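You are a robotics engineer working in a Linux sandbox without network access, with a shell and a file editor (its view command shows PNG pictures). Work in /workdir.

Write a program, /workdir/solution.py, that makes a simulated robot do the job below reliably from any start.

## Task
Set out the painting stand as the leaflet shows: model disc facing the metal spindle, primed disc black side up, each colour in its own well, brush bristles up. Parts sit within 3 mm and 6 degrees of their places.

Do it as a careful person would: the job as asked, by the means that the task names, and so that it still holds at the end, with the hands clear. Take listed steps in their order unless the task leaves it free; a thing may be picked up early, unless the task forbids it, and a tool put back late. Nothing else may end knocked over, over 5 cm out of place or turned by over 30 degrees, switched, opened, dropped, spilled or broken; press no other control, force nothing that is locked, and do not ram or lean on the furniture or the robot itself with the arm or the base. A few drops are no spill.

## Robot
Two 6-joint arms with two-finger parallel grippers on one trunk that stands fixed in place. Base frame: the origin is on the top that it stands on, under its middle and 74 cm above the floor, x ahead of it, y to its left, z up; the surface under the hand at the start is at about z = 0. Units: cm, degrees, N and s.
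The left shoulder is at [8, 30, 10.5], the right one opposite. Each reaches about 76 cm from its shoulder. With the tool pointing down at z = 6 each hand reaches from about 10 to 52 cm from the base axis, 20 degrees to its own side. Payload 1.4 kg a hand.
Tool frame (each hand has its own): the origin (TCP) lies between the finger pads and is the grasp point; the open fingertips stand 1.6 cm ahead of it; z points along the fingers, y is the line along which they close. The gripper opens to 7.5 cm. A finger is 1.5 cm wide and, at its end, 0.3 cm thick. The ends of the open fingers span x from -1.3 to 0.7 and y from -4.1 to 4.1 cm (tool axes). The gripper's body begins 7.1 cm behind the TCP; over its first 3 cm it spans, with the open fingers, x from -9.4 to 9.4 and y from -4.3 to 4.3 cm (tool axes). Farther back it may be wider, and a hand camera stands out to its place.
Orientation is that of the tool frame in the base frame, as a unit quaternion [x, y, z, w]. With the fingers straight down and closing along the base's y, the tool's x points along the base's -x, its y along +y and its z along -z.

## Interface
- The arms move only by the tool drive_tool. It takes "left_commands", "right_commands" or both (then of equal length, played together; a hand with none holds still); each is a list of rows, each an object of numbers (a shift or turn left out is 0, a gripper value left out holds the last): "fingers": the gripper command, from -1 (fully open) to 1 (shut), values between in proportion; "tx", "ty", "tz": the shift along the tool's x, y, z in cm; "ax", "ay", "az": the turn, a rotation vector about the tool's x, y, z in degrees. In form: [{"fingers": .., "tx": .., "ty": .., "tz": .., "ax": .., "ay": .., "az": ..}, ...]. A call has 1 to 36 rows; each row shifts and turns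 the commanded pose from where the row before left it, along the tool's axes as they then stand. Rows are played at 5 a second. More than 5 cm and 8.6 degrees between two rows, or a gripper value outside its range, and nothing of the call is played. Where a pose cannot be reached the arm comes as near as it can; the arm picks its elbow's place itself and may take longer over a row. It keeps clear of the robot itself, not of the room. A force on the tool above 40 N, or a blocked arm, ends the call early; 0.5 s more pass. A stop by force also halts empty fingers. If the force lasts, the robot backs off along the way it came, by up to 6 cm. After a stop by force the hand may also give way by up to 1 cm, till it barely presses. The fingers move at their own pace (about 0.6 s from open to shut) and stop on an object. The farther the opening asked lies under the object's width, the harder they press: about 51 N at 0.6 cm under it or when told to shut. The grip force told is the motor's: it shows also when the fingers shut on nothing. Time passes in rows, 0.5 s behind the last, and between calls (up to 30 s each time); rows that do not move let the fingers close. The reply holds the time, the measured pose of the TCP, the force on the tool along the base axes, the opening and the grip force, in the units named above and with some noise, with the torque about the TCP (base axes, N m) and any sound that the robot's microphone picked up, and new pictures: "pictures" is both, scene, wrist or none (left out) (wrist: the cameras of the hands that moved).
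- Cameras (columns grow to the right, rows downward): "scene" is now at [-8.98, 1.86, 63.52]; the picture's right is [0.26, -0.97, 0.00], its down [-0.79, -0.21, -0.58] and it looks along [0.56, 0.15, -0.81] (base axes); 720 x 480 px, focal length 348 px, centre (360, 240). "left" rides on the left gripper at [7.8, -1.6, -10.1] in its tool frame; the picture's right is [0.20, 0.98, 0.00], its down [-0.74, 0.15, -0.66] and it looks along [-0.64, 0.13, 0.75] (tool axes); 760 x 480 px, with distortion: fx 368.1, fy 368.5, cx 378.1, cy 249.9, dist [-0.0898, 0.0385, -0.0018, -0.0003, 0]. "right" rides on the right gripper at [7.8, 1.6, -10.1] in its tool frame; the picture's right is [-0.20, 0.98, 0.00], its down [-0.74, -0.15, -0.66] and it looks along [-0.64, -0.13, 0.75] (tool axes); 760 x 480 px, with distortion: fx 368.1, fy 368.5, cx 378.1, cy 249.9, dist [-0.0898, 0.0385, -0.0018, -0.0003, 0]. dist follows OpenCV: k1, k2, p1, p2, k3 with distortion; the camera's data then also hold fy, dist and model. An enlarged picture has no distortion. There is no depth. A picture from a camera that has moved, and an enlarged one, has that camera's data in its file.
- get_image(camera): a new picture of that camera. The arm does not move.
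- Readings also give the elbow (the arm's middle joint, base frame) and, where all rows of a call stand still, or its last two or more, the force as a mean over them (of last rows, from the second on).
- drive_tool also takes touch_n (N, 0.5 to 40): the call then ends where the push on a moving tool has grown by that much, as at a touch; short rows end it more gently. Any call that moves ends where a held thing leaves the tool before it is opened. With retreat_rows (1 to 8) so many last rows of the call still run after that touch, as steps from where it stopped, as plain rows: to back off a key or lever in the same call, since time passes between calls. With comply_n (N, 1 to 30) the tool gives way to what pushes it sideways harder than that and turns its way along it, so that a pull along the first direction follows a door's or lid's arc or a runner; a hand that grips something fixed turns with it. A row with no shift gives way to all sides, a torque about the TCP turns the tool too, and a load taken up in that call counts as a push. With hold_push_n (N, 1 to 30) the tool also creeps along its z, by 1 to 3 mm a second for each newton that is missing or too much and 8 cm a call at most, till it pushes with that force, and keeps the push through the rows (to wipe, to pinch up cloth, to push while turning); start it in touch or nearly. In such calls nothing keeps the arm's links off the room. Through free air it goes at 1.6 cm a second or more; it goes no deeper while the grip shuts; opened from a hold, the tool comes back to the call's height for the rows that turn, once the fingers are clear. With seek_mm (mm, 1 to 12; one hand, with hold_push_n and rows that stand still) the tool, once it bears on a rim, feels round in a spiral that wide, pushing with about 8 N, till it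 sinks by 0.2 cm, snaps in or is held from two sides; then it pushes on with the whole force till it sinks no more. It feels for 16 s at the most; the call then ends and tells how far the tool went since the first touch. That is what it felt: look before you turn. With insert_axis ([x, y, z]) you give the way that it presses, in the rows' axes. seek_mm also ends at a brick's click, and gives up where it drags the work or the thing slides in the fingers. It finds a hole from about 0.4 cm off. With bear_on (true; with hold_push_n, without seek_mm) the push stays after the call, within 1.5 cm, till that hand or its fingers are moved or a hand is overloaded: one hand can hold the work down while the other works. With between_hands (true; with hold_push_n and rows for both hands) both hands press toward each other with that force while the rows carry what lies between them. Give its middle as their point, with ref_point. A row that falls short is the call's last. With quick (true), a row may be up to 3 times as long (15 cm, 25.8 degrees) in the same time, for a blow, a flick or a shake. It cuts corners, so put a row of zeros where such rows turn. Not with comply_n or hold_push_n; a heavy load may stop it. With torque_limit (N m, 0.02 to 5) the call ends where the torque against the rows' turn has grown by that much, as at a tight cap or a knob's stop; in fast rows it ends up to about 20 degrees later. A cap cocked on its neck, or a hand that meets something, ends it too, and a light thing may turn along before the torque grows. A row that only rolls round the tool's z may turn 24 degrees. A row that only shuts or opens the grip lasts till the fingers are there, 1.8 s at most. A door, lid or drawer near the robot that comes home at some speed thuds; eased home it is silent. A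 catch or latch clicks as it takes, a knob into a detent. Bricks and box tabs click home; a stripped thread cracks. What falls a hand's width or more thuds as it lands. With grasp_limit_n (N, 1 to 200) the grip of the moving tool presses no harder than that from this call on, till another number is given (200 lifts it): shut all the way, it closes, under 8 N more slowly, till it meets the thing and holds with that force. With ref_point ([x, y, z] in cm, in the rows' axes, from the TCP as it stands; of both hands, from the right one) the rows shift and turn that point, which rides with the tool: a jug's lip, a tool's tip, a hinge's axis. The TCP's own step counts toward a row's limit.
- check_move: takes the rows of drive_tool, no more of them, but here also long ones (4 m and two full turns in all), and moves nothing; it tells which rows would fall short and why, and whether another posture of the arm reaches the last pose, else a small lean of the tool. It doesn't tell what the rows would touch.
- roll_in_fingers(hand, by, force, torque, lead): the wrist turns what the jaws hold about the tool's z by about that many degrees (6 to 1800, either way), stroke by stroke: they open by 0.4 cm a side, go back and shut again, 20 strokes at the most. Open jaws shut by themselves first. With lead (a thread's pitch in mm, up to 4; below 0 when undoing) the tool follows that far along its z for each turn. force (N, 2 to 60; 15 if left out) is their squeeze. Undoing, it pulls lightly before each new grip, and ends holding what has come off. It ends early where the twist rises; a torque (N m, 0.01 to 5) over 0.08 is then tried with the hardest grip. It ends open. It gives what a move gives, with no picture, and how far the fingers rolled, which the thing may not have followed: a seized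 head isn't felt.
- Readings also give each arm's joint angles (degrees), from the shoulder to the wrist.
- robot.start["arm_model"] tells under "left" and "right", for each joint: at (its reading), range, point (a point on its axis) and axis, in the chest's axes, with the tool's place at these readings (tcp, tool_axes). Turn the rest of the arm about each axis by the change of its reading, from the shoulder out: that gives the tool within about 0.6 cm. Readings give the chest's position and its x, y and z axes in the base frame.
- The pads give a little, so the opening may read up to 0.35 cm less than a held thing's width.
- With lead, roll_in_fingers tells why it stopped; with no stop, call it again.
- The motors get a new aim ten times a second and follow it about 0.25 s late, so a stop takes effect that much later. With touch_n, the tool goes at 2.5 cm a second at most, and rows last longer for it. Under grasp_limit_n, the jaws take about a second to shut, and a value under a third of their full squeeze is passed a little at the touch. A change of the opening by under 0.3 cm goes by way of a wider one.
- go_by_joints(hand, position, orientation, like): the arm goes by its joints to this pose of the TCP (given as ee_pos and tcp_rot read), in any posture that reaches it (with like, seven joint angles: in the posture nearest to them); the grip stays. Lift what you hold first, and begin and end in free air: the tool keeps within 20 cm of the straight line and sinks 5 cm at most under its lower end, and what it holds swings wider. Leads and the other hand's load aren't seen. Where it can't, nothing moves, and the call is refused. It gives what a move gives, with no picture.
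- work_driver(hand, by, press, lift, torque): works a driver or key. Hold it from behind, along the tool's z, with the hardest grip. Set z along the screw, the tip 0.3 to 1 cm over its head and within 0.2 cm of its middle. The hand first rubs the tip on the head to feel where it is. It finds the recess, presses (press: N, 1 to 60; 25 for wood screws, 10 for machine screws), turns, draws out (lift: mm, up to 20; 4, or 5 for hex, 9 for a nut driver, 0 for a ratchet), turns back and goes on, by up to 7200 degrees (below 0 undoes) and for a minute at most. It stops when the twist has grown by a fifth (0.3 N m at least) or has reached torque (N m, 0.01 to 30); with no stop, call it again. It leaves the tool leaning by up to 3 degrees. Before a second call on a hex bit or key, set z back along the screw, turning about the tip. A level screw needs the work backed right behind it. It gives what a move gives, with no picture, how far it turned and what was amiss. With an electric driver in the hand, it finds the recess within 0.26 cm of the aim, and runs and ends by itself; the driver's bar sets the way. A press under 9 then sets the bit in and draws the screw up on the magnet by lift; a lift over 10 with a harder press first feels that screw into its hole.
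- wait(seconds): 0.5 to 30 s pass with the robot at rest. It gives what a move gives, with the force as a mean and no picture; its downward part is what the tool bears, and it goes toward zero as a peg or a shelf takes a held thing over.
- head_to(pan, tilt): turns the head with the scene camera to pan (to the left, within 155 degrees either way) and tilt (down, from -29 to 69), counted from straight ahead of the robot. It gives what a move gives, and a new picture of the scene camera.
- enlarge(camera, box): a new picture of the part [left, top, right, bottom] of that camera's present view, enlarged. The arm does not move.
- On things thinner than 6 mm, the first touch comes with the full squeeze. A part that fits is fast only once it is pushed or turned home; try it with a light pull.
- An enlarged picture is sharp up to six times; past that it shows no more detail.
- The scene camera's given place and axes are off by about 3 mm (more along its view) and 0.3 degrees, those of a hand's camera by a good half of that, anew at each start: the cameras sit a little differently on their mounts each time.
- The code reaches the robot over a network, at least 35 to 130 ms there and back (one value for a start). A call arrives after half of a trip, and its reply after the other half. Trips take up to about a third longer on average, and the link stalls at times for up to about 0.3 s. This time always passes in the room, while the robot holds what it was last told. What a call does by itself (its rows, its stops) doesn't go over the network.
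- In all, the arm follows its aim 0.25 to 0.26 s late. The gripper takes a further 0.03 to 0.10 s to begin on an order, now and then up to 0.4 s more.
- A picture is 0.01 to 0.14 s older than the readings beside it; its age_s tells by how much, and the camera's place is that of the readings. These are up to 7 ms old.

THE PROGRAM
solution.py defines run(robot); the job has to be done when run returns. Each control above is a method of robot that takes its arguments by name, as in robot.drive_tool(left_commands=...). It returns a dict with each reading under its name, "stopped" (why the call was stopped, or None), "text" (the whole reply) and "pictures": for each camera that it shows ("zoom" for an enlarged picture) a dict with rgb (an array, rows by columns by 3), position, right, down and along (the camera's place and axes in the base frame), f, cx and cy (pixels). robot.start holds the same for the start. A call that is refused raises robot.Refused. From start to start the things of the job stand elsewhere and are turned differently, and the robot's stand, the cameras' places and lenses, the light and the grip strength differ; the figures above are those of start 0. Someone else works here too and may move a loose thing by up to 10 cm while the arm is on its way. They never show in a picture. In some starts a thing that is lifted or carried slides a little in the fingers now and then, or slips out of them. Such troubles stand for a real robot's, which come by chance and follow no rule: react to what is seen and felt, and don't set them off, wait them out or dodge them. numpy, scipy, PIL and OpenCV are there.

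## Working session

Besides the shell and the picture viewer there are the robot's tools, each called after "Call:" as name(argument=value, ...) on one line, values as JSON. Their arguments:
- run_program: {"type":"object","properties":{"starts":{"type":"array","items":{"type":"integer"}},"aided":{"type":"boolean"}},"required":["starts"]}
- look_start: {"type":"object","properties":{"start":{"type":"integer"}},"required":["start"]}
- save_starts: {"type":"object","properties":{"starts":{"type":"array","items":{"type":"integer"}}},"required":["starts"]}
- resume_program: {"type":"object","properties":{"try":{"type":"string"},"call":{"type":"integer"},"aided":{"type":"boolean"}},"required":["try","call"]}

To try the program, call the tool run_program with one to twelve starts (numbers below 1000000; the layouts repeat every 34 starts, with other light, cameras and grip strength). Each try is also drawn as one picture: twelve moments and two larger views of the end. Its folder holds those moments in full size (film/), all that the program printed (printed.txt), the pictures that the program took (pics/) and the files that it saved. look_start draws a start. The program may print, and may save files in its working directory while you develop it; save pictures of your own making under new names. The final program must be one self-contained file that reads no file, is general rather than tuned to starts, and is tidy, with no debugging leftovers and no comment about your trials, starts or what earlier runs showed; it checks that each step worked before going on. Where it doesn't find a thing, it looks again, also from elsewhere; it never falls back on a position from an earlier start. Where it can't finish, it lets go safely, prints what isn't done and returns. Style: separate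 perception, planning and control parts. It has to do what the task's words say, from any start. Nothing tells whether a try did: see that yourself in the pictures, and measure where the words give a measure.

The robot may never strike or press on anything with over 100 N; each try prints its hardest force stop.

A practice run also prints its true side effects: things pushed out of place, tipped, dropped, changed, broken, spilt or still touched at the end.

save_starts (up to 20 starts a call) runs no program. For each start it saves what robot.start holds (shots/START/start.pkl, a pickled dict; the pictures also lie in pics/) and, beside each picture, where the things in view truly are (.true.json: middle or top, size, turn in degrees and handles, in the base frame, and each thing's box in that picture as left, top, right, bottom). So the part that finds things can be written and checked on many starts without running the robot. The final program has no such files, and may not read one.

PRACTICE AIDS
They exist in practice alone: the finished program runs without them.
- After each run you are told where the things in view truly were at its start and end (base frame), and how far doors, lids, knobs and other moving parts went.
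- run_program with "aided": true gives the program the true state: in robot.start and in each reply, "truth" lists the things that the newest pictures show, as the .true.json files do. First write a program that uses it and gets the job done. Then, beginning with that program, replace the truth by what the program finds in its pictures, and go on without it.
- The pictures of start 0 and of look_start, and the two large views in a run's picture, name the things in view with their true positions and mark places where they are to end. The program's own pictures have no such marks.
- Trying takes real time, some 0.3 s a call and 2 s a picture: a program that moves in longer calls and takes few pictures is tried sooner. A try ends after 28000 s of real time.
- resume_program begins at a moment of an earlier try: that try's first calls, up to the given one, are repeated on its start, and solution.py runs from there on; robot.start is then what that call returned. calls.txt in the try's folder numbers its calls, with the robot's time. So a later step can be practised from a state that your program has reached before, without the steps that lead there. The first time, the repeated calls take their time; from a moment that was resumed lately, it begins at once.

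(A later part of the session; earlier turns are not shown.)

```bash
cd /workdir && ls && wc -l src/*.py
```

```text
a10.py
a11.py
a12.py
a13.py
a14.py
a15.py
a16.py
a17.py
a18.py
a19.py
a20.py
a21.py
a22.py
a23.py
a24.py
a25.py
a26.py
a27.py
a28.py
a29.py
a30.py
a31.py
a32.py
a33.py
a9.py
build.py
cals.pkl
dev.py
drop.py
drops.pkl
e1.py
ed.py
ev.py
exp
exp_tail.py
ins.py
lib.py
locs.py
mont.py
pics
probe.py
probe2.py
runs
shots
sm.py
solution.py
solution_016.py
src
src_v1
src_v2
src_v3
src_v4
start0
t1.py
t2.py
t3.py
t4.py
t5.py
t6.py
t7.py
t8.py
tab.py
tail.py
v
  184 src/a_geometry.py
  169 src/b_robot.py
  196 src/c_things.py
  187 src/d_fitting.py
  299 src/e_survey.py
  370 src/f_planning.py
  144 src/g_control.py
  368 src/h_job.py
 1917 total
```

```bash
cd /workdir && cat src/e_survey.py
```

```text
# ======================================================================================
# Perception: finding the things
# ======================================================================================

# Hue, its tolerance, and the ranges of saturation and brightness, the table counting as grey 0.7.
TINTS = {'stand': (22, 14, (0.25, 0.7), (0.1, 0.58)), 'board': (35, 12, (0.23, 0.58), (0.55, 2)),
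         'blue': (206, 18, (0.45, 1), (0.2, 2)), 'green': (142, 25, (0.33, 1), (0.15, 2)),
         'violet': (270, 25, (0.33, 1), (0.15, 2)), 'red': (354, 14, (0.48, 1), (0.3, 2)),
         'yellow': (47, 12, (0.58, 1), (0.45, 2)), 'holder': (34, 12, (0.23, 0.6), (0.3, 2))}
TINTS.update(leaflet=TINTS['stand'], brush=TINTS['blue'])
STRAY = 42  # What lies farther than this to the side of the large things belongs to another job.
CELL = 0.8
TABLE_GRID = np.stack(np.meshgrid(np.arange(-12, 73, CELL), np.arange(-82, 75, CELL), [0.0], indexing='ij'), -1)[:, :, 0]
TABLE_MIDDLE = TABLE_GRID[(np.abs(TABLE_GRID - (24, 0, 0)) < (25, 34, 1)).all(-1)][::3]
ON_TABLE = spread((1.5, 1.5, 0.03), (0.05, 0.05, 6))
# The play that a part has in its seat.
PLAY = {**dict.fromkeys(PARTS, spread((0.08, 0.08, 0.04), 0.7)),
        MODEL_DISC: spread_at(spread((0.3, 0.03, 0.06), (3, 0.5, 0)), shift(y=DISC_RADIUS)),
        'brush': spread_at(spread(0.05, (3, 3, 0.5)), shift(z=BRUSH_HALF - 1))}
END_OVER_END = turn(X, np.pi)


def attitudes(*tilts_and_counts):
    return np.concatenate([turn(Z, np.arange(count) * 2 * np.pi / count) @ turn(X, tilt * DEG)
                           for tilt, count in tilts_and_counts])


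def tinted(hsv, name):
    hue, tolerance, saturation, brightness = TINTS[name]
    h, s, v = np.moveaxis(hsv, -1, 0)
    return ((np.abs((h - hue + 180) % 360 - 180) < tolerance)
            & (s >= saturation[0]) & (s <= saturation[1]) & (v > brightness[0]) & (v < brightness[1]))


def white_spots(hsv):
    """How far the cells of a map stand out as pale spots, rather than as strips or areas."""
    pale = hsv[..., 2] * (1 - hsv[..., 1])
    strips = [cv2.line(np.zeros((13, 13), np.uint8), (6 - x, 6 - y), (6 + x, 6 + y), 1)
              for x, y in np.rint(ring(6, 0, 1.55)[0][:12, :2]).astype(int).tolist()]
    around = np.max([cv2.morphologyEx(pale, cv2.MORPH_OPEN, strip) for strip in strips], 0)
    return (hsv[..., 1] < 0.2) * np.clip((pale - np.maximum(around, 0.55)) / 0.15, 0, 1)


def believable(sighting, name):
    return sighting.quality > (0.68 if name in PARTS else 0.55) and sighting.shown > 0.3


class Finder:
    """Finds things in an overview, and checks them in the views that close_up gives of a thing at some poses."""

    def __init__(self, world, overview, close_up):
        self.world, self.overview, self.close_up = world, overview, close_up
        overview.balance_on(TABLE_MIDDLE[overview.sees(TABLE_MIDDLE, world.obstacles())])

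    def find(self, name):
        """A sighting of the thing, or None."""
        shape, solids = SHAPES[name], self.world.solids([name])
        for seeds, cov in self.expectations(name):
            view = self.close_up(name, seeds)
            sighting = locate(view, shape, seeds, cov, solids)
            if self.convinces(sighting, name) and (shape is DISC or self.has_its_colours(name, view, sighting.pose)):
                return sighting
        for seeds, cov in self.guesses(name) if name in PARTS else self.rough_guesses(name):
            view = self.close_up(name, seeds if name in PARTS else seeds[:1])
            loose = len(seeds) > 1 and name in PARTS
            sighting = locate(view, shape, seeds, cov, self.cover(name) if loose else solids)
            if loose:
                if min(sighting.quality, sighting.shown) < 0.45:
                    continue
                sighting = self.at_rest(name, view, self.way_round(name, view, sighting))
            if self.convinces(sighting, name) and self.has_its_colours(name, view, sighting.pose):
                return sighting
        return None

    def cover(self, name):
        """What may hide a loose part. A thin one would be lost in what it lies on, until its depth is known."""
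        return self.world.solids([name] if name in WELLS else [name, *FLOORS])

    def convinces(self, sighting, name):
        """Where a hand has looked in vain, only a clear sighting counts."""
        refuted = any(apart(pose, sighting.pose)[0] < 1.5 for pose in self.world.refuted)
        return believable(sighting, name) and sighting.quality > 0.8 * refuted

    def expectations(self, name):
        """Where a part was left, as sets of poses with their covariance."""
        if name in PARTS and name in self.world.missed:
            before = self.world.missed[name]
            if 'stand' in self.world.poses and apart(before, self.world.goal(name))[0] < 1:
                yield [self.world.goal(name)], PLAY[name]
            yield [before], spread(0.3, 3)

    def guesses(self, name):
        """Where else a part may be: in its holder, or loose wherever the overview shows the like of it."""
        poses, shape = self.world.poses, SHAPES[name]
        if name in WELLS:
            for spot in self.peaks(name, 3.6, 1.3, 8):
                middle = self.overview.behind(spot, self.world.floor_at(spot) + 2.8) - 0.55 * UP
                yield shift(*middle) @ attitudes((0, 2), (18, 5), (90, 10)), spread(0.5, (9, 9, 0))
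        if shape is DISC:
            for y in HOLDER_SLOTS if 'holder' in poses else ():
                foot = poses['holder'] @ shift(0, y, 1)
                if (inv(foot) @ self.overview.pose)[Y, 3] > 0:
                    foot = foot @ turn(Z, np.pi)
                upright = shift(z=DISC_RADIUS) @ turn(X, 90 * DEG)
                yield [foot @ upright], spread_at(spread(0.15, (3, 0, 1)), upright)
            for pose in self.matches(name, attitudes((0, 1), (16, 6), (32, 10)), self.rim_score):
                lifts = np.array([self.overview.behind(pose[:3, 3], z) for z in (0.5, 3, 6, 9)]) - pose[:3, 3]
                yield shift(*lifts.T) @ pose, spread((0.7, 0.7, 1), (7, 7, 0))
        if shape is BRUSH:
            if 'board' in poses:
                yield [poses['board'] @ shift(*BLOCK, 1.1 + BRUSH_HALF)], PLAY[name] + spread(0.08, 0)
            for pose in self.matches(name, attitudes((90, 24))[:12], self.handle_score):
                pose[:3, 3] = self.overview.behind(pose[:3, 3], self.world.floor_at(pose[:3, 3]) + 1)
                yield pose @ [SAME, END_OVER_END] @ shift(z=2.4), spread((0.4, 0.8, 1.5), (5, 4, 0))

    def rough_guesses(self, name):
        """Where the overview shows one of the large things."""
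        if name == 'leaflet':
            spots = self.peaks(name, TOP_VIEW_PANEL[Z, 3], 3, 5)
            ways = turn(Z, np.arange(-126, -50, 12) * DEG) @ shift(*-TOP_VIEW_PANEL[:2, 3])
        else:
            spots = self.peaks(name, 0.5, 0.7 * SHAPES[name].solids[0].half[X], 3)
            ways = attitudes((0, 30))
        sightings = [locate(self.overview, SHAPES[name], shift(*spot[:2]) @ ways, ON_TABLE * 2,
                            self.world.solids([name])) for spot in spots]
        quarters = attitudes((0, 1 if name == 'leaflet' else 4))
        for sighting in sorted(sightings, key=lambda found: -found.quality * min(1, 2 * found.shown))[:2]:
            yield sighting.pose @ quarters, spread((0.5, 0.5, 0.05), (0.1, 0.1, 2))

    def peaks(self, name, z, radius, count):
        """The free places at a height where the overview shows most of a thing's colour."""
        view, grid = self.overview, TABLE_GRID + z * UP
        hsv = sample(view.hsv, view.project(grid))
        mask = white_spots(hsv) if name == 'white' else tinted(hsv, name) * 1.0
        points, beneath = grid[mask > 0], FLOORS if name in PARTS else ()
        unexplained = view.sees(view.behind(points, 0.1), self.world.solids([name, *beneath]))
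        mask[mask > 0] *= view.sees(points, self.world.solids([name])) * np.maximum(unexplained, 0.3 * (name in PARTS))
        return self.summits(name, cv2.GaussianBlur(mask, (0, 0), radius / CELL, borderType=cv2.BORDER_CONSTANT),
                            grid, 3 * radius, count)

    def matches(self, name, ways, score):
        """The poses, each turned in one of these ways, that score best on the overview."""
        view, grid = self.overview, TABLE_GRID + 2 * UP
        middles = shift(*np.moveaxis(grid, -1, 0))
        scores = np.array([score(middles @ way) for way in ways])
        others = self.world.solids([name, *FLOORS])
        free = view.sees(view.behind(grid, -1).reshape(-1, 3), others).reshape(grid.shape[:2])
        for spot in self.summits(name, scores.max(0) * np.maximum(free, 0.6), grid, 4, 4):
            cell = np.nonzero(norm(grid - spot) == 0)
            yield shift(*spot) @ ways[scores[:, cell[0], cell[1]].argmax()]

    def rim_score(self, poses):
        view = self.overview
        return view.edge_score(*view.outline(inv(view.pose) @ poses, *ring(DISC_RADIUS, 0, 1)), 1)

    def handle_score(self, poses):
        """How much of a brush's handle at these poses shows as a thin blue strip."""
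        blue = tinted(self.overview.hsv, 'brush').astype(np.float32)
        thin = cv2.dilate(cv2.morphologyEx(blue, cv2.MORPH_TOPHAT, np.ones((8, 8))), np.ones((3, 3)))
        return sample(thin, self.overview.project(carry(poses, np.linspace(-6 * UP, 6 * UP, 13))).reshape(len(poses), -1, 2)
                      ).reshape(poses.shape[:2] + (-1,)).mean(-1)

    def summits(self, name, scores, grid, spacing, count):
        """The best places on a map of scores. Those far from the robot count less."""
        scores = scores * np.clip(1.8 - norm(grid - (25, 0, 0)) / 70, 0.3, 1)
        if name in PARTS and 'board' in self.world.poses:
            sides = [self.world.poses[floor][Y, 3] for floor in FLOORS if floor in self.world.poses]
            scores *= (grid[..., Y] > min(sides) - STRAY) & (grid[..., Y] < max(sides) + STRAY)
        spots = []
        while len(spots) < count and scores.max() > 0.06:
            spots.append(grid[np.unravel_index(scores.argmax(), scores.shape)])
            scores[norm(grid - spots[-1]) < spacing] = 0
        return spots

    def way_round(self, name, view, sighting):
        """A part's outline is much the same end over end: this takes the way that fits better."""
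        if SHAPES[name] is DISC:
            faces_eye = (inv(sighting.pose) @ view.pose)[Z, 3] > 0
            hsv = self.face(name, self.overview, self.overview.hsv, sighting.pose)
            painted = np.sum((hsv[:, 2] < 0.42) & (hsv[:, 1] < 0.25)) > 0.25 * len(hsv)
            return sighting if painted == faces_eye else sighting._replace(
                pose=sighting.pose @ END_OVER_END, cov=spread_at(sighting.cov, END_OVER_END))
        cov = spread((0.2, 0.2, 3 if name == 'brush' else 0.2), (3, 3, 0))
        both = [locate(view, SHAPES[name], [sighting.pose @ way], cov, self.cover(name)) for way in (SAME, END_OVER_END)]
        return max(both, key=lambda found: found.quality + 0.08 * found.pose[Z, Z])

    def at_rest(self, name, view, sighting):
        """One picture tells little of depth, so a part is taken to rest flat on what is under it, if that fits."""
        if name == 'brush':
            return sighting._replace(pose=self.lowest(name, sighting))
        middle, axis = sighting.pose[:3, 3], sighting.pose[:3, Z]
        half, on_end = SHAPES[name].solids[0].half, abs(axis[Z]) > 0.7
        middle = view.behind(middle, self.world.floor_at(middle) + half[Z if on_end else X])
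        cov = spread((0.4, 0.4, 0.1), 0.1) if on_end else spread((0.1, 0.4, 0.4), (4, 0.1, 0.1))
        seed = along(middle, axis * UP) if on_end else along(middle, axis * (1, 1, 0))
        flat = turn(Z, np.pi / 2)
        resting = locate(view, SHAPES[name], [seed @ flat], spread_at(cov, flat), self.world.solids([name]))
        return resting if resting.quality > sighting.quality - 0.06 and resting.shown > 0.8 * sighting.shown else sighting

    def lowest(self, name, sighting):
        """Of the poses that a sighting allows, the lowest that is not sunk into anything."""
        poses = sighting.pose @ twist(np.random.default_rng(0).multivariate_normal(np.zeros(6), 2 * sighting.cov, 3000))
        balls = SHAPES[name].balls.at(poses)
        gaps = np.min([(balls.centres[..., Z] - balls.radii).min(1)] + [balls.gap(solid) for solid in self.world.solids([name])], 0)
        return poses[np.argmin(poses[:, Z, 3] - 4 * np.minimum(gaps, -0.08))]

    def face(self, name, view, image, pose):
        """The colours in one of a view's images of what shows of a jar's upper end or a disc's side."""
        rings = [(1.2, 1.8 if pose[Z, Z] > -0.5 else -1.8)] if name in WELLS else [(radius, 0) for radius in (2, 3, 4, 5)]
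        points = carry(pose, np.vstack([ring(radius, z, 0.3)[0] for radius, z in rings]))
        return sample(image, view.project(points))[view.sees(points, self.world.solids([name]))]

    def has_its_colours(self, name, view, pose):
        if name in WELLS:
            hsv = self.face(name, self.overview, self.overview.hsv, pose)
            return np.sum(hsv[:, 1] < 0.2 if name == 'white' else tinted(hsv, name)) > max(4, 0.4 * len(hsv))
        if SHAPES[name] is DISC and unit((inv(pose) @ view.pose)[:3, 3])[Z] > 0.1:
            lab = self.face(name, view, view.lab, pose)
            return len(lab) > 20 and (np.mean(norm(lab - np.median(lab, 0)) > 20) > 0.08) == (name == MODEL_DISC)
        return True


class Surveyor:
    """Keeps the world up to date with the head's camera, whose view of the stand defines the world's axes."""

    def __init__(self, robot, world, arms):
        self.robot, self.world, self.arms = robot, world, arms
        self.correction, self.cov = SAME, spread((0.2, 0.2, 0.4), 0.25)
        self.overview, self.seen_in, self.covs = None, {}, {}

    def view(self, picture):
        cover = [arm.body() for arm in self.arms]
        return View(picture, camera_pose(picture) @ self.correction, self.cov, cover)

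    def take_overview(self):
        self.overview = self.view(self.robot.get_image(camera='scene')['pictures']['scene'])
        return Finder(self.world, self.overview, self.close_up)

    def close_up(self, name, poses):
        """An enlarged view that shows a thing at any of these poses."""
        view = self.overview
        points = SHAPES[name].edges((inv(poses[0]) @ view.pose)[:3, 3])[0]
        pixels = view.project(np.vstack([carry(pose, points) for pose in poses]))
        half = np.array([3, 2]) * int(np.clip(np.max((np.ptp(pixels, axis=0) + 24) / (6, 4)), 20, view.size[1] // 4))
        middle = np.clip((pixels.min(0) + pixels.max(0)) / 2, half, view.size - half).astype(int)
        reply = self.robot.enlarge(camera='scene', box=np.r_[middle - half, middle + half].tolist())
        return self.view(reply['pictures']['zoom'])

    def doubt(self, *names):
        """The next survey finds these things anew, even if they look unmoved."""
        for name in names:
            self.seen_in.pop(name, None)

    def survey(self, names=tuple(SHAPES)):
        """Finds what is new or has moved. Gives the names of the things that are nowhere to be seen."""
        finder = self.take_overview()
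        held = [arm.part for arm in self.arms]
        stale = [name for name in names if name not in held and not self.looks_unmoved(name)]
        self.world.miss(stale)
        # A second round finds what the things found in the first one partly hide.
        for name in stale + stale[:-1]:
            if name not in self.world.poses:
                self.find(name, finder)
        return [name for name in stale if name not in self.world.poses]

    def blind_spots(self):
        """The middles of the larger areas that the head cannot see: behind the discs and the shoulders."""
        tall = [self.world.poses[disc][:3, 3] + 2 * UP for disc in (MODEL_DISC, PRIMED_DISC) if disc in self.world.poses]
        return self.overview.behind(np.array(tall + [arm_base(hand)[:3, 3] + 4 * UP for hand in SIDES]), 3.5)

    def search(self, view, names):
        """Looks for things in a picture from a hand."""
        finder = Finder(self.world, view, lambda *_: view)
        for name in names:
            if name not in self.world.poses:
                self.find(name, finder)

    def looks_unmoved(self, name):
        if name not in self.world.poses or name not in self.seen_in:
            return False
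        pose, then, now = self.world.poses[name], self.seen_in[name], self.overview
        points, ways, shown = now.visible_edges(SHAPES[name], inv(now.pose) @ pose, self.world.solids([name]) + then.cover)
        if shown < 0.2:
            return True
        colours = []
        for view in (then, now):
            pixels, slants = view.outline(inv(view.pose) @ pose, points, ways)
            colours.append(sample(view.colours, pixels + slants[:, ::-1] * [[[1.5, -1.5]], [[-1.5, 1.5]]]))
        return np.mean(norm(colours[0] - colours[1]) > 0.12) < 0.12

    def find(self, name, finder):
        sighting = finder.find(name)
        if sighting is None:
            return
        if name == 'stand' and self.correction is SAME:
            self.correction, self.cov = inv(self.overview.pose) @ sighting.camera, spread(0.02, 0.02)
            self.overview.pose, self.overview.cov = sighting.camera, self.cov
        self.world.put(name, sighting.pose)
        self.seen_in[name], self.covs[name] = finder.overview, sighting.cov
```

```bash
cd /workdir && cat src/h_job.py
```

```text
# ======================================================================================
# The job
# ======================================================================================

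RAISED = np.array([0, -10, 90, 70, 0, 0]) * DEG
# Other ways to look for a missing thing: the left arm's posture (the right one's mirrors it) and the head's pan.
OTHER_LOOKS = [((-35, 0, 75, 40, 0, 0), 0), ((0, 0, 75, 60, 0, 0), -25), ((0, -35, 105, 20, 0, 0), 25)]
MIRROR = {'left': np.ones(6), 'right': np.array([-1, 1, 1, 1, -1, -1])}
FIXED = spread(0.005, 0.01)
# How far a part may have slid between the pads: not at all, a little or far, each with its credit.
SLIDES = [(spread((cm, 0.03, cm), (0.5, degrees, 0.5)), credit)
          for cm, degrees, credit in ((0.1, 0.6, 1.0), (0.4, 5, 0.88), (1.4, 17, 0.8))]
CALIBRATION_VIEWS, STEPS_PER_PART, ROUNDS, STRAIGHTENINGS = 7, 24, 3, 6
# Where a part is aimed in turn, from the middle of its place: an evenly filled spiral.
AIMS = [turn(Z, 2.4 * k) @ shift(0.075 * np.sqrt(k + (k > 0))) @ turn(Z, -2.4 * k) for k in range(18)]
LEANERS = ('brush', MODEL_DISC)


class Job:
    def __init__(self, robot):
        self.robot, self.world = robot, World()
        self.arms = {hand: Arm(robot, hand) for hand in SIDES}
        self.surveyor = Surveyor(robot, self.world, self.arms.values())
        self.avoid = []

    # ---- Moving about

    def space(self, arm):
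        other = self.arms[OTHER_HAND[arm.hand]]
        load = SHAPES[arm.part].balls.at(inv(arm.hold)) if arm.part else None
        return Space(arm, self.world.room, self.world.obstacles() + other.load(), other.body(), arm.width, load)

    def router(self, name, handling):
        return Router(self.world, self.arms, name, handling, self.avoid)

    def travel(self, arm, joints, margin=TRAVEL_MARGIN):
        if np.abs(joints - arm.joints).max() > 1.5 * DEG:
            paths = (self.space(arm).path(arm.joints, joints, room) for room in (margin, 0.3))
            path = next((path for path in paths if path is not None), None)
            if path is None:
                arm.balked.append(joints)
                raise Setback(f'the {arm.hand} arm has no free path')
            arm.follow(path[1:])

    def park(self):
        for arm in sorted(self.arms.values(), key=lambda arm: arm.part is not None):
            self.travel(arm, PARKED)

    # ---- Looking

    def look_around(self, wanted):
        """Surveys the table; while a wanted thing is missing, also from elsewhere. Tells whether all are found."""
        self.park()
        missing = self.surveyor.survey()
        for posture, aside in OTHER_LOOKS:
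            if set(missing) & set(wanted):
                missing = self.look_past_arms(missing, posture, aside)
        for spot in self.surveyor.blind_spots():
            sought = [name for name in PARTS if name in wanted and name not in self.world.poses]
            if sought and all(arm.calibration.sightings for arm in self.arms.values()):
                self.look_by_hand(sought, spot)
        self.park()
        return all(name in self.world.poses for name in wanted)

    def look_past_arms(self, names, posture, aside):
        pan, tilt = self.robot.start['head pan, tilt']
        for arm in self.arms.values() if self.world.room else ():
            joints = np.array(posture) * DEG * MIRROR[arm.hand]
            if self.space(arm).slack(joints[None])[0] > 3:
                self.travel(arm, joints, 3)
        if aside:
            self.robot.head_to(pan=pan + aside, tilt=tilt)
        missing = self.surveyor.survey(names)
        if aside:
            self.robot.head_to(pan=pan, tilt=tilt)
            self.surveyor.take_overview()
        return missing

    def look_by_hand(self, names, spot):
        for arm in self.arms.values():
            posture = peephole(self.space(arm), spot)
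            if posture is not None and not self.world.poses.keys() >= set(names):
                self.travel(arm, posture, 3)
                self.surveyor.search(self.hand_view(arm), names)
                self.travel(arm, PARKED, 2)

    def hand_view(self, arm):
        picture = self.robot.get_image(camera=arm.hand)['pictures'][arm.hand]
        arm.drift = SAME
        return View(picture, *arm.calibration.camera(arm.joints), [each.body() for each in self.arms.values()])

    def take_bearings(self, arm, view):
        """Finds the hand's true pose from its view of the stand. Tells whether the stand shows where it should."""
        stand, solids = self.world.poses['stand'], self.world.solids(['stand']) + arm.load()
        sighting = locate(view, STAND, [stand], FIXED, solids)
        if sighting.quality < 0.65 or sighting.shown < 0.1:
            return False
        unbiased = view.from_pose(sighting.camera, spread(2, 5))
        alone = refine(unbiased, STAND, stand, FIXED, inv(sighting.camera) @ stand, solids)
        arm.calibration.learn(arm.joints, alone.camera, alone.camera_cov)
        arm.drift = sighting.camera @ inv(arm.calibration.camera(arm.joints)[0])
        return True

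    def calibrate(self, arm):
        postures = lookouts(self.space(arm), self.world.poses['stand'], 3.5)[:80]
        while len(arm.calibration.sightings) < CALIBRATION_VIEWS:
            if not len(postures) or 'stand' not in self.world.poses:
                raise Setback(f'the {arm.hand} hand does not see the stand')
            best = most_telling(arm.calibration, postures)
            with suppress(Setback):
                self.travel(arm, postures[best], 3)
                if not self.take_bearings(arm, self.hand_view(arm)):
                    self.look_around(['stand'])
            postures = np.delete(postures, best, 0)
        self.travel(arm, PARKED, 2)

    def stand_is_there(self):
        stand = self.world.poses['stand']
        solids = self.world.solids(['stand']) + [solid for arm in self.arms.values() for solid in arm.load()]
        sighting = locate(self.surveyor.close_up('stand', [stand]), STAND, [stand], FIXED, solids)
        return sighting.quality > 0.6 or sighting.shown < 0.1

    def measure_hold(self, arm, hand_view):
        """Finds how the part sits in the fingers, with the head's camera and the hand's."""
        name, shape, tool, solids = arm.part, SHAPES[arm.part], arm.tool, self.world.solids()
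        hand_view = hand_view.from_pose(tool @ arm.calibration.mount, spread(0.07, 0.15))
        head_view = self.surveyor.close_up(name, [arm.part_pose])
        head_view = head_view.from_pose(head_view.pose, spread_at(spread(0.08, 0.2), inv(tool) @ head_view.pose))
        findings = []
        for (slide, credit), views in product(SLIDES, permutations((hand_view, head_view))):
            pose, cov, drift, score = arm.part_pose, spread_at(slide, inv(arm.hold)), arm.drift, 0
            for view in views:
                sighting = locate(view, shape, [pose], cov, solids)
                if sighting.quality > 0.62 and sighting.shown > 0.15:
                    pose, cov = sighting.pose, sighting.cov + spread(0.02, 0.1)
                    unslid = view.visible_edges(shape, inv(view.pose) @ arm.part_pose, solids)[2]
                    score += (sighting.quality - 0.5) * min(sighting.shown, unslid) * credit
                    if view is head_view:
                        drift = view.pose @ inv(sighting.camera) @ drift
            findings.append((score, pose, drift))
        score, pose, drift = max(findings, key=lambda finding: finding[0])
        if not score and shape is DISC:
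            self.lay_aside(arm)
            raise Setback(f'the {name} does not show in the fingers')
        arm.hold, arm.drift = inv(pose @ turn(Z, between(pose, arm.part_pose)[5])) @ tool, drift

    def in_place(self, name, cm=0.3, degrees=6):
        if name not in self.world.poses or 'stand' not in self.world.poses:
            return False
        offset = inv(self.world.goal(name)) @ self.world.poses[name]
        return norm(offset[:3, 3]) < cm and offset[Z, Z] > np.cos(degrees * DEG)

    def seated(self, name):
        """Whether the part is in its seat, even if it leans there."""
        return self.in_place(name, 0.8, 8) if name in LEANERS else self.in_place(name)

    # ---- Handling

    def grip(self, name, handling, stop, cov):
        """Goes to the part, finds it anew from close by, and shuts the fingers on it."""
        arm, pose, solids = self.arms[stop.hand], stop.pose, self.world.solids([name])
        arm.handling, hold, backed = handling, stop.hold, shift(z=-handling.back_off)
        self.surveyor.doubt(name)
        arm.fingers_to(handling.opening)
        self.travel(arm, arm.calibration.joints_for(pose @ hold @ backed))
        self.avoid.append(pose @ hold)
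        view = self.hand_view(arm)
        sighting = locate(view, SHAPES[name], [pose], cov + spread(0.12, 0.2), solids)
        if believable(sighting, name):
            pose, arm.drift = sighting.pose, sighting.camera @ inv(view.pose)
        elif view.visible_edges(SHAPES[name], inv(view.pose) @ pose, solids)[2] > 0.4:
            self.world.refuted.append(pose)
            raise Setback(f'the {name} is not where it was')
        try:
            arm.glide(pose @ hold @ backed @ shift(z=1))
            if handling.sink:
                arm.settle(pose @ hold @ shift(z=-0.4), 0.1)
                arm.glide(shift(z=-handling.sink) @ pose @ hold, 0.2)
            else:
                arm.settle(pose @ hold, 0.15)
            arm.fingers_to(0)
            if not -0.4 < arm.width - handling.width < 0.3:
                raise Setback(f'the fingers missed the {name}')
        except Setback:
            self.let_go(arm)
            raise
        self.avoid.pop()
        # The pads square the part up, so only the errors in their plane stay.
        arm.part, arm.hold = name, hold @ twist(between(pose @ hold, arm.tool) * (1, 0, 1, 0, 1, 0))
        self.world.poses.pop(name, None)

    @staticmethod
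    def let_go(arm):
        arm.release()
        arm.glide(arm.tool @ shift(z=-arm.handling.back_off))

    def pick_up(self, name):
        stop, handling = plan_pick_up(self.world, self.arms, name, self.avoid)
        if stop.cost == np.inf:
            raise DeadEnd(f'no hand can bring the {name} to its place')
        self.grip(name, handling, stop, 4 * self.surveyor.covs[name])
        self.lift(self.arms[stop.hand])

    def lift(self, arm):
        """Lifts the part clear of where it was, or else puts it back."""
        pose, tool = arm.part_pose, arm.tool
        aims = shift(z=np.linspace(arm.handling.lift, arm.handling.rise, 4)) @ tool
        postures = arm.joints_for(aims)
        free = np.isfinite(strain(postures)) & (self.space(arm).slack(postures) > 0)
        with suppress(Balk):
            arm.glide(aims[free.argmax() if free.any() else -1])
        if (arm.tool - tool)[Z, 3] < arm.handling.rise - 0.8:
            self.avoid.append(tool)
            self.touch_down(arm, pose)
            raise Setback(f'the {arm.hand} hand cannot rise from there')

    def hand_over(self, giver, stop):
        name, taker = giver.part, self.arms[OTHER_HAND[giver.hand]]
        self.travel(giver, giver.calibration.joints_for(stop.pose @ stop.hold))
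        self.measure_hold(giver, self.hand_view(giver))
        if close(inv(giver.hold), inv(stop.hold), 0.5, 4):
            self.grip(name, HANDLING[name], Stop(0, taker.hand, giver.part_pose, stop.partner), spread(0.1, (1, 1, 0)))
            self.let_go(giver)

    def put_down(self, arm, stop):
        at_goal = apart(stop.pose, self.world.goal(arm.part))[0] < 1
        self.travel(arm, arm.calibration.joints_for(shift(z=arm.handling.lift) @ stop.pose @ stop.hold))
        view = self.hand_view(arm)
        if not self.take_bearings(arm, view) and at_goal and not self.stand_is_there():
            self.world.miss(['stand'])
            raise Setback('the stand is not where it was')
        self.measure_hold(arm, view)
        if close(inv(arm.hold), inv(stop.hold), 0.5, 4):
            try:
                self.touch_down(arm, self.thread(arm, stop.pose) if at_goal else stop.pose)
            except Setback:
                if arm.part:
                    arm.glide(shift(z=arm.handling.lift) @ stop.pose @ arm.hold)
                raise

    @staticmethod
    def thread(arm, pose):
        """Starts the part into its place, dipping it ever farther round the aim until the soft joints
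        tell that it no longer rests on a rim. Gives the pose to which it goes on from there."""
        mouth = shift(z=arm.handling.depth) @ pose @ arm.hold
        foot = inv(pose @ arm.hold) @ shift(z=-arm.handling.foot) @ pose
        arm.glide(shift(z=1) @ mouth)
        for aim in AIMS:
            arm.settle(shift(z=0.4) @ aim @ mouth, 0.1 if aim is AIMS[0] else 0.3, 0.4, foot)
            arm.glide(shift(z=-1.2) @ aim @ mouth, 0.3)
            if (arm.tool @ foot - mouth @ foot)[Z, 3] < -0.72:
                return aim @ pose
        raise Setback(f'the {arm.part} does not go into its place')

    def touch_down(self, arm, pose):
        """Lowers the part the last bit, until it bears on its seat, and lets go."""
        arm.settle(shift(z=0.25) @ pose @ arm.hold, 0.1 if arm.part in LEANERS else 0.3, 0.4)
        for depth in (0.2, 0.45, 0.8):
            aim = shift(z=-depth) @ pose @ arm.hold
            arm.glide(aim, 0.2)
            if (arm.tool - aim)[Z, 3] > 0.13:
                break
        self.world.put(arm.part, arm.part_pose)
        self.let_go(arm)

    def straighten(self, name):
        """Sets a part upright that leans in its seat."""
        stop = cheapest(self.router(name, HANDLING[name]).takes(self.world.poses[name], False))
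        if stop.cost == np.inf:
            raise DeadEnd(f'no hand gets at the {name}')
        self.grip(name, HANDLING[name], stop, 4 * self.surveyor.covs[name])
        self.touch_down(self.arms[stop.hand], self.world.goal(name))

    def carry_on(self, arm):
        """Brings the held part to its next stop."""
        self.travel(self.arms[OTHER_HAND[arm.hand]], PARKED)
        stop = self.router(arm.part, arm.handling).next_stop(arm.hand, arm.hold)
        if stop.cost == np.inf:
            self.lay_aside(arm)
        elif stop.partner is None:
            self.put_down(arm, stop)
        else:
            self.hand_over(arm, stop)

    def lay_aside(self, arm):
        self.travel(arm, lowest_posture(self.space(arm), SHAPES[arm.part], arm.hold))
        self.touch_down(arm, shift(z=-0.4) @ arm.part_pose)

    # ---- The whole

    def prepare(self):
        for arm in self.arms.values():
            kept = arm.joints * (1, 0, 0, 0, 0, 1)
            arm.follow([RAISED + kept, PARKED + kept, PARKED])
        if not self.look_around(['stand', 'leaflet']):
            raise DeadEnd('the stand or its leaflet is nowhere to be seen')
        self.world.fence_in()
        self.look_around(SHAPES)
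        self.world.fence_in()
        for arm in self.arms.values():
            self.calibrate(arm)

    def step_toward_place(self, name):
        """Takes the next step with a part. Tells whether it is seen in its seat."""
        carrier = next((arm for arm in self.arms.values() if arm.part), None)
        if carrier and 'stand' in self.world.poses:
            self.carry_on(carrier)
        elif not self.look_around(['stand'] if carrier else ['stand', name]):
            raise DeadEnd(f'the stand or the {name} is nowhere to be seen')
        elif not carrier and not self.seated(name):
            self.pick_up(name)
        else:
            return not carrier
        return False

    def bring(self, name):
        self.world.refuted.clear()
        for _ in range(STEPS_PER_PART):
            try:
                if self.step_toward_place(name):
                    return
            except Setback as setback:
                print(f'Setback: {setback}')
                if isinstance(setback, DeadEnd):
                    break
                if isinstance(setback, Balk):
                    self.surveyor.survey()
        self.clear_hands()

    def tidy_up(self):
        """Checks every part afresh, and straightens those that lean."""
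        for turns_left in reversed(range(STRAIGHTENINGS + 1)):
            with suppress(Setback):
                self.world.refuted.clear()
                self.surveyor.doubt(*LEANERS)
                self.look_around(['stand'])
                leaning = [name for name in LEANERS if self.seated(name) and not self.in_place(name, 0.22)]
                if not leaning or not turns_left:
                    return
                self.straighten(leaning[0])

    def set_out(self):
        for _ in range(ROUNDS):
            for name in PARTS:
                if not self.seated(name):
                    self.bring(name)
            self.tidy_up()
            if all(self.seated(name) for name in PARTS):
                return

    def clear_hands(self):
        for arm in self.arms.values() if self.world.room else ():
            with suppress(Setback):
                if arm.part:
                    self.lay_aside(arm)
                self.travel(arm, PARKED)


def run(robot):
    job = Job(robot)
    try:
        job.prepare()
        job.set_out()
    except Setback as setback:
        print(f'Stopped: {setback}')
    job.clear_hands()
    undone = [name for name in PARTS if not job.in_place(name)]
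    print('Not in place: ' + ', '.join(undone) if undone else 'The stand is set out.')
```

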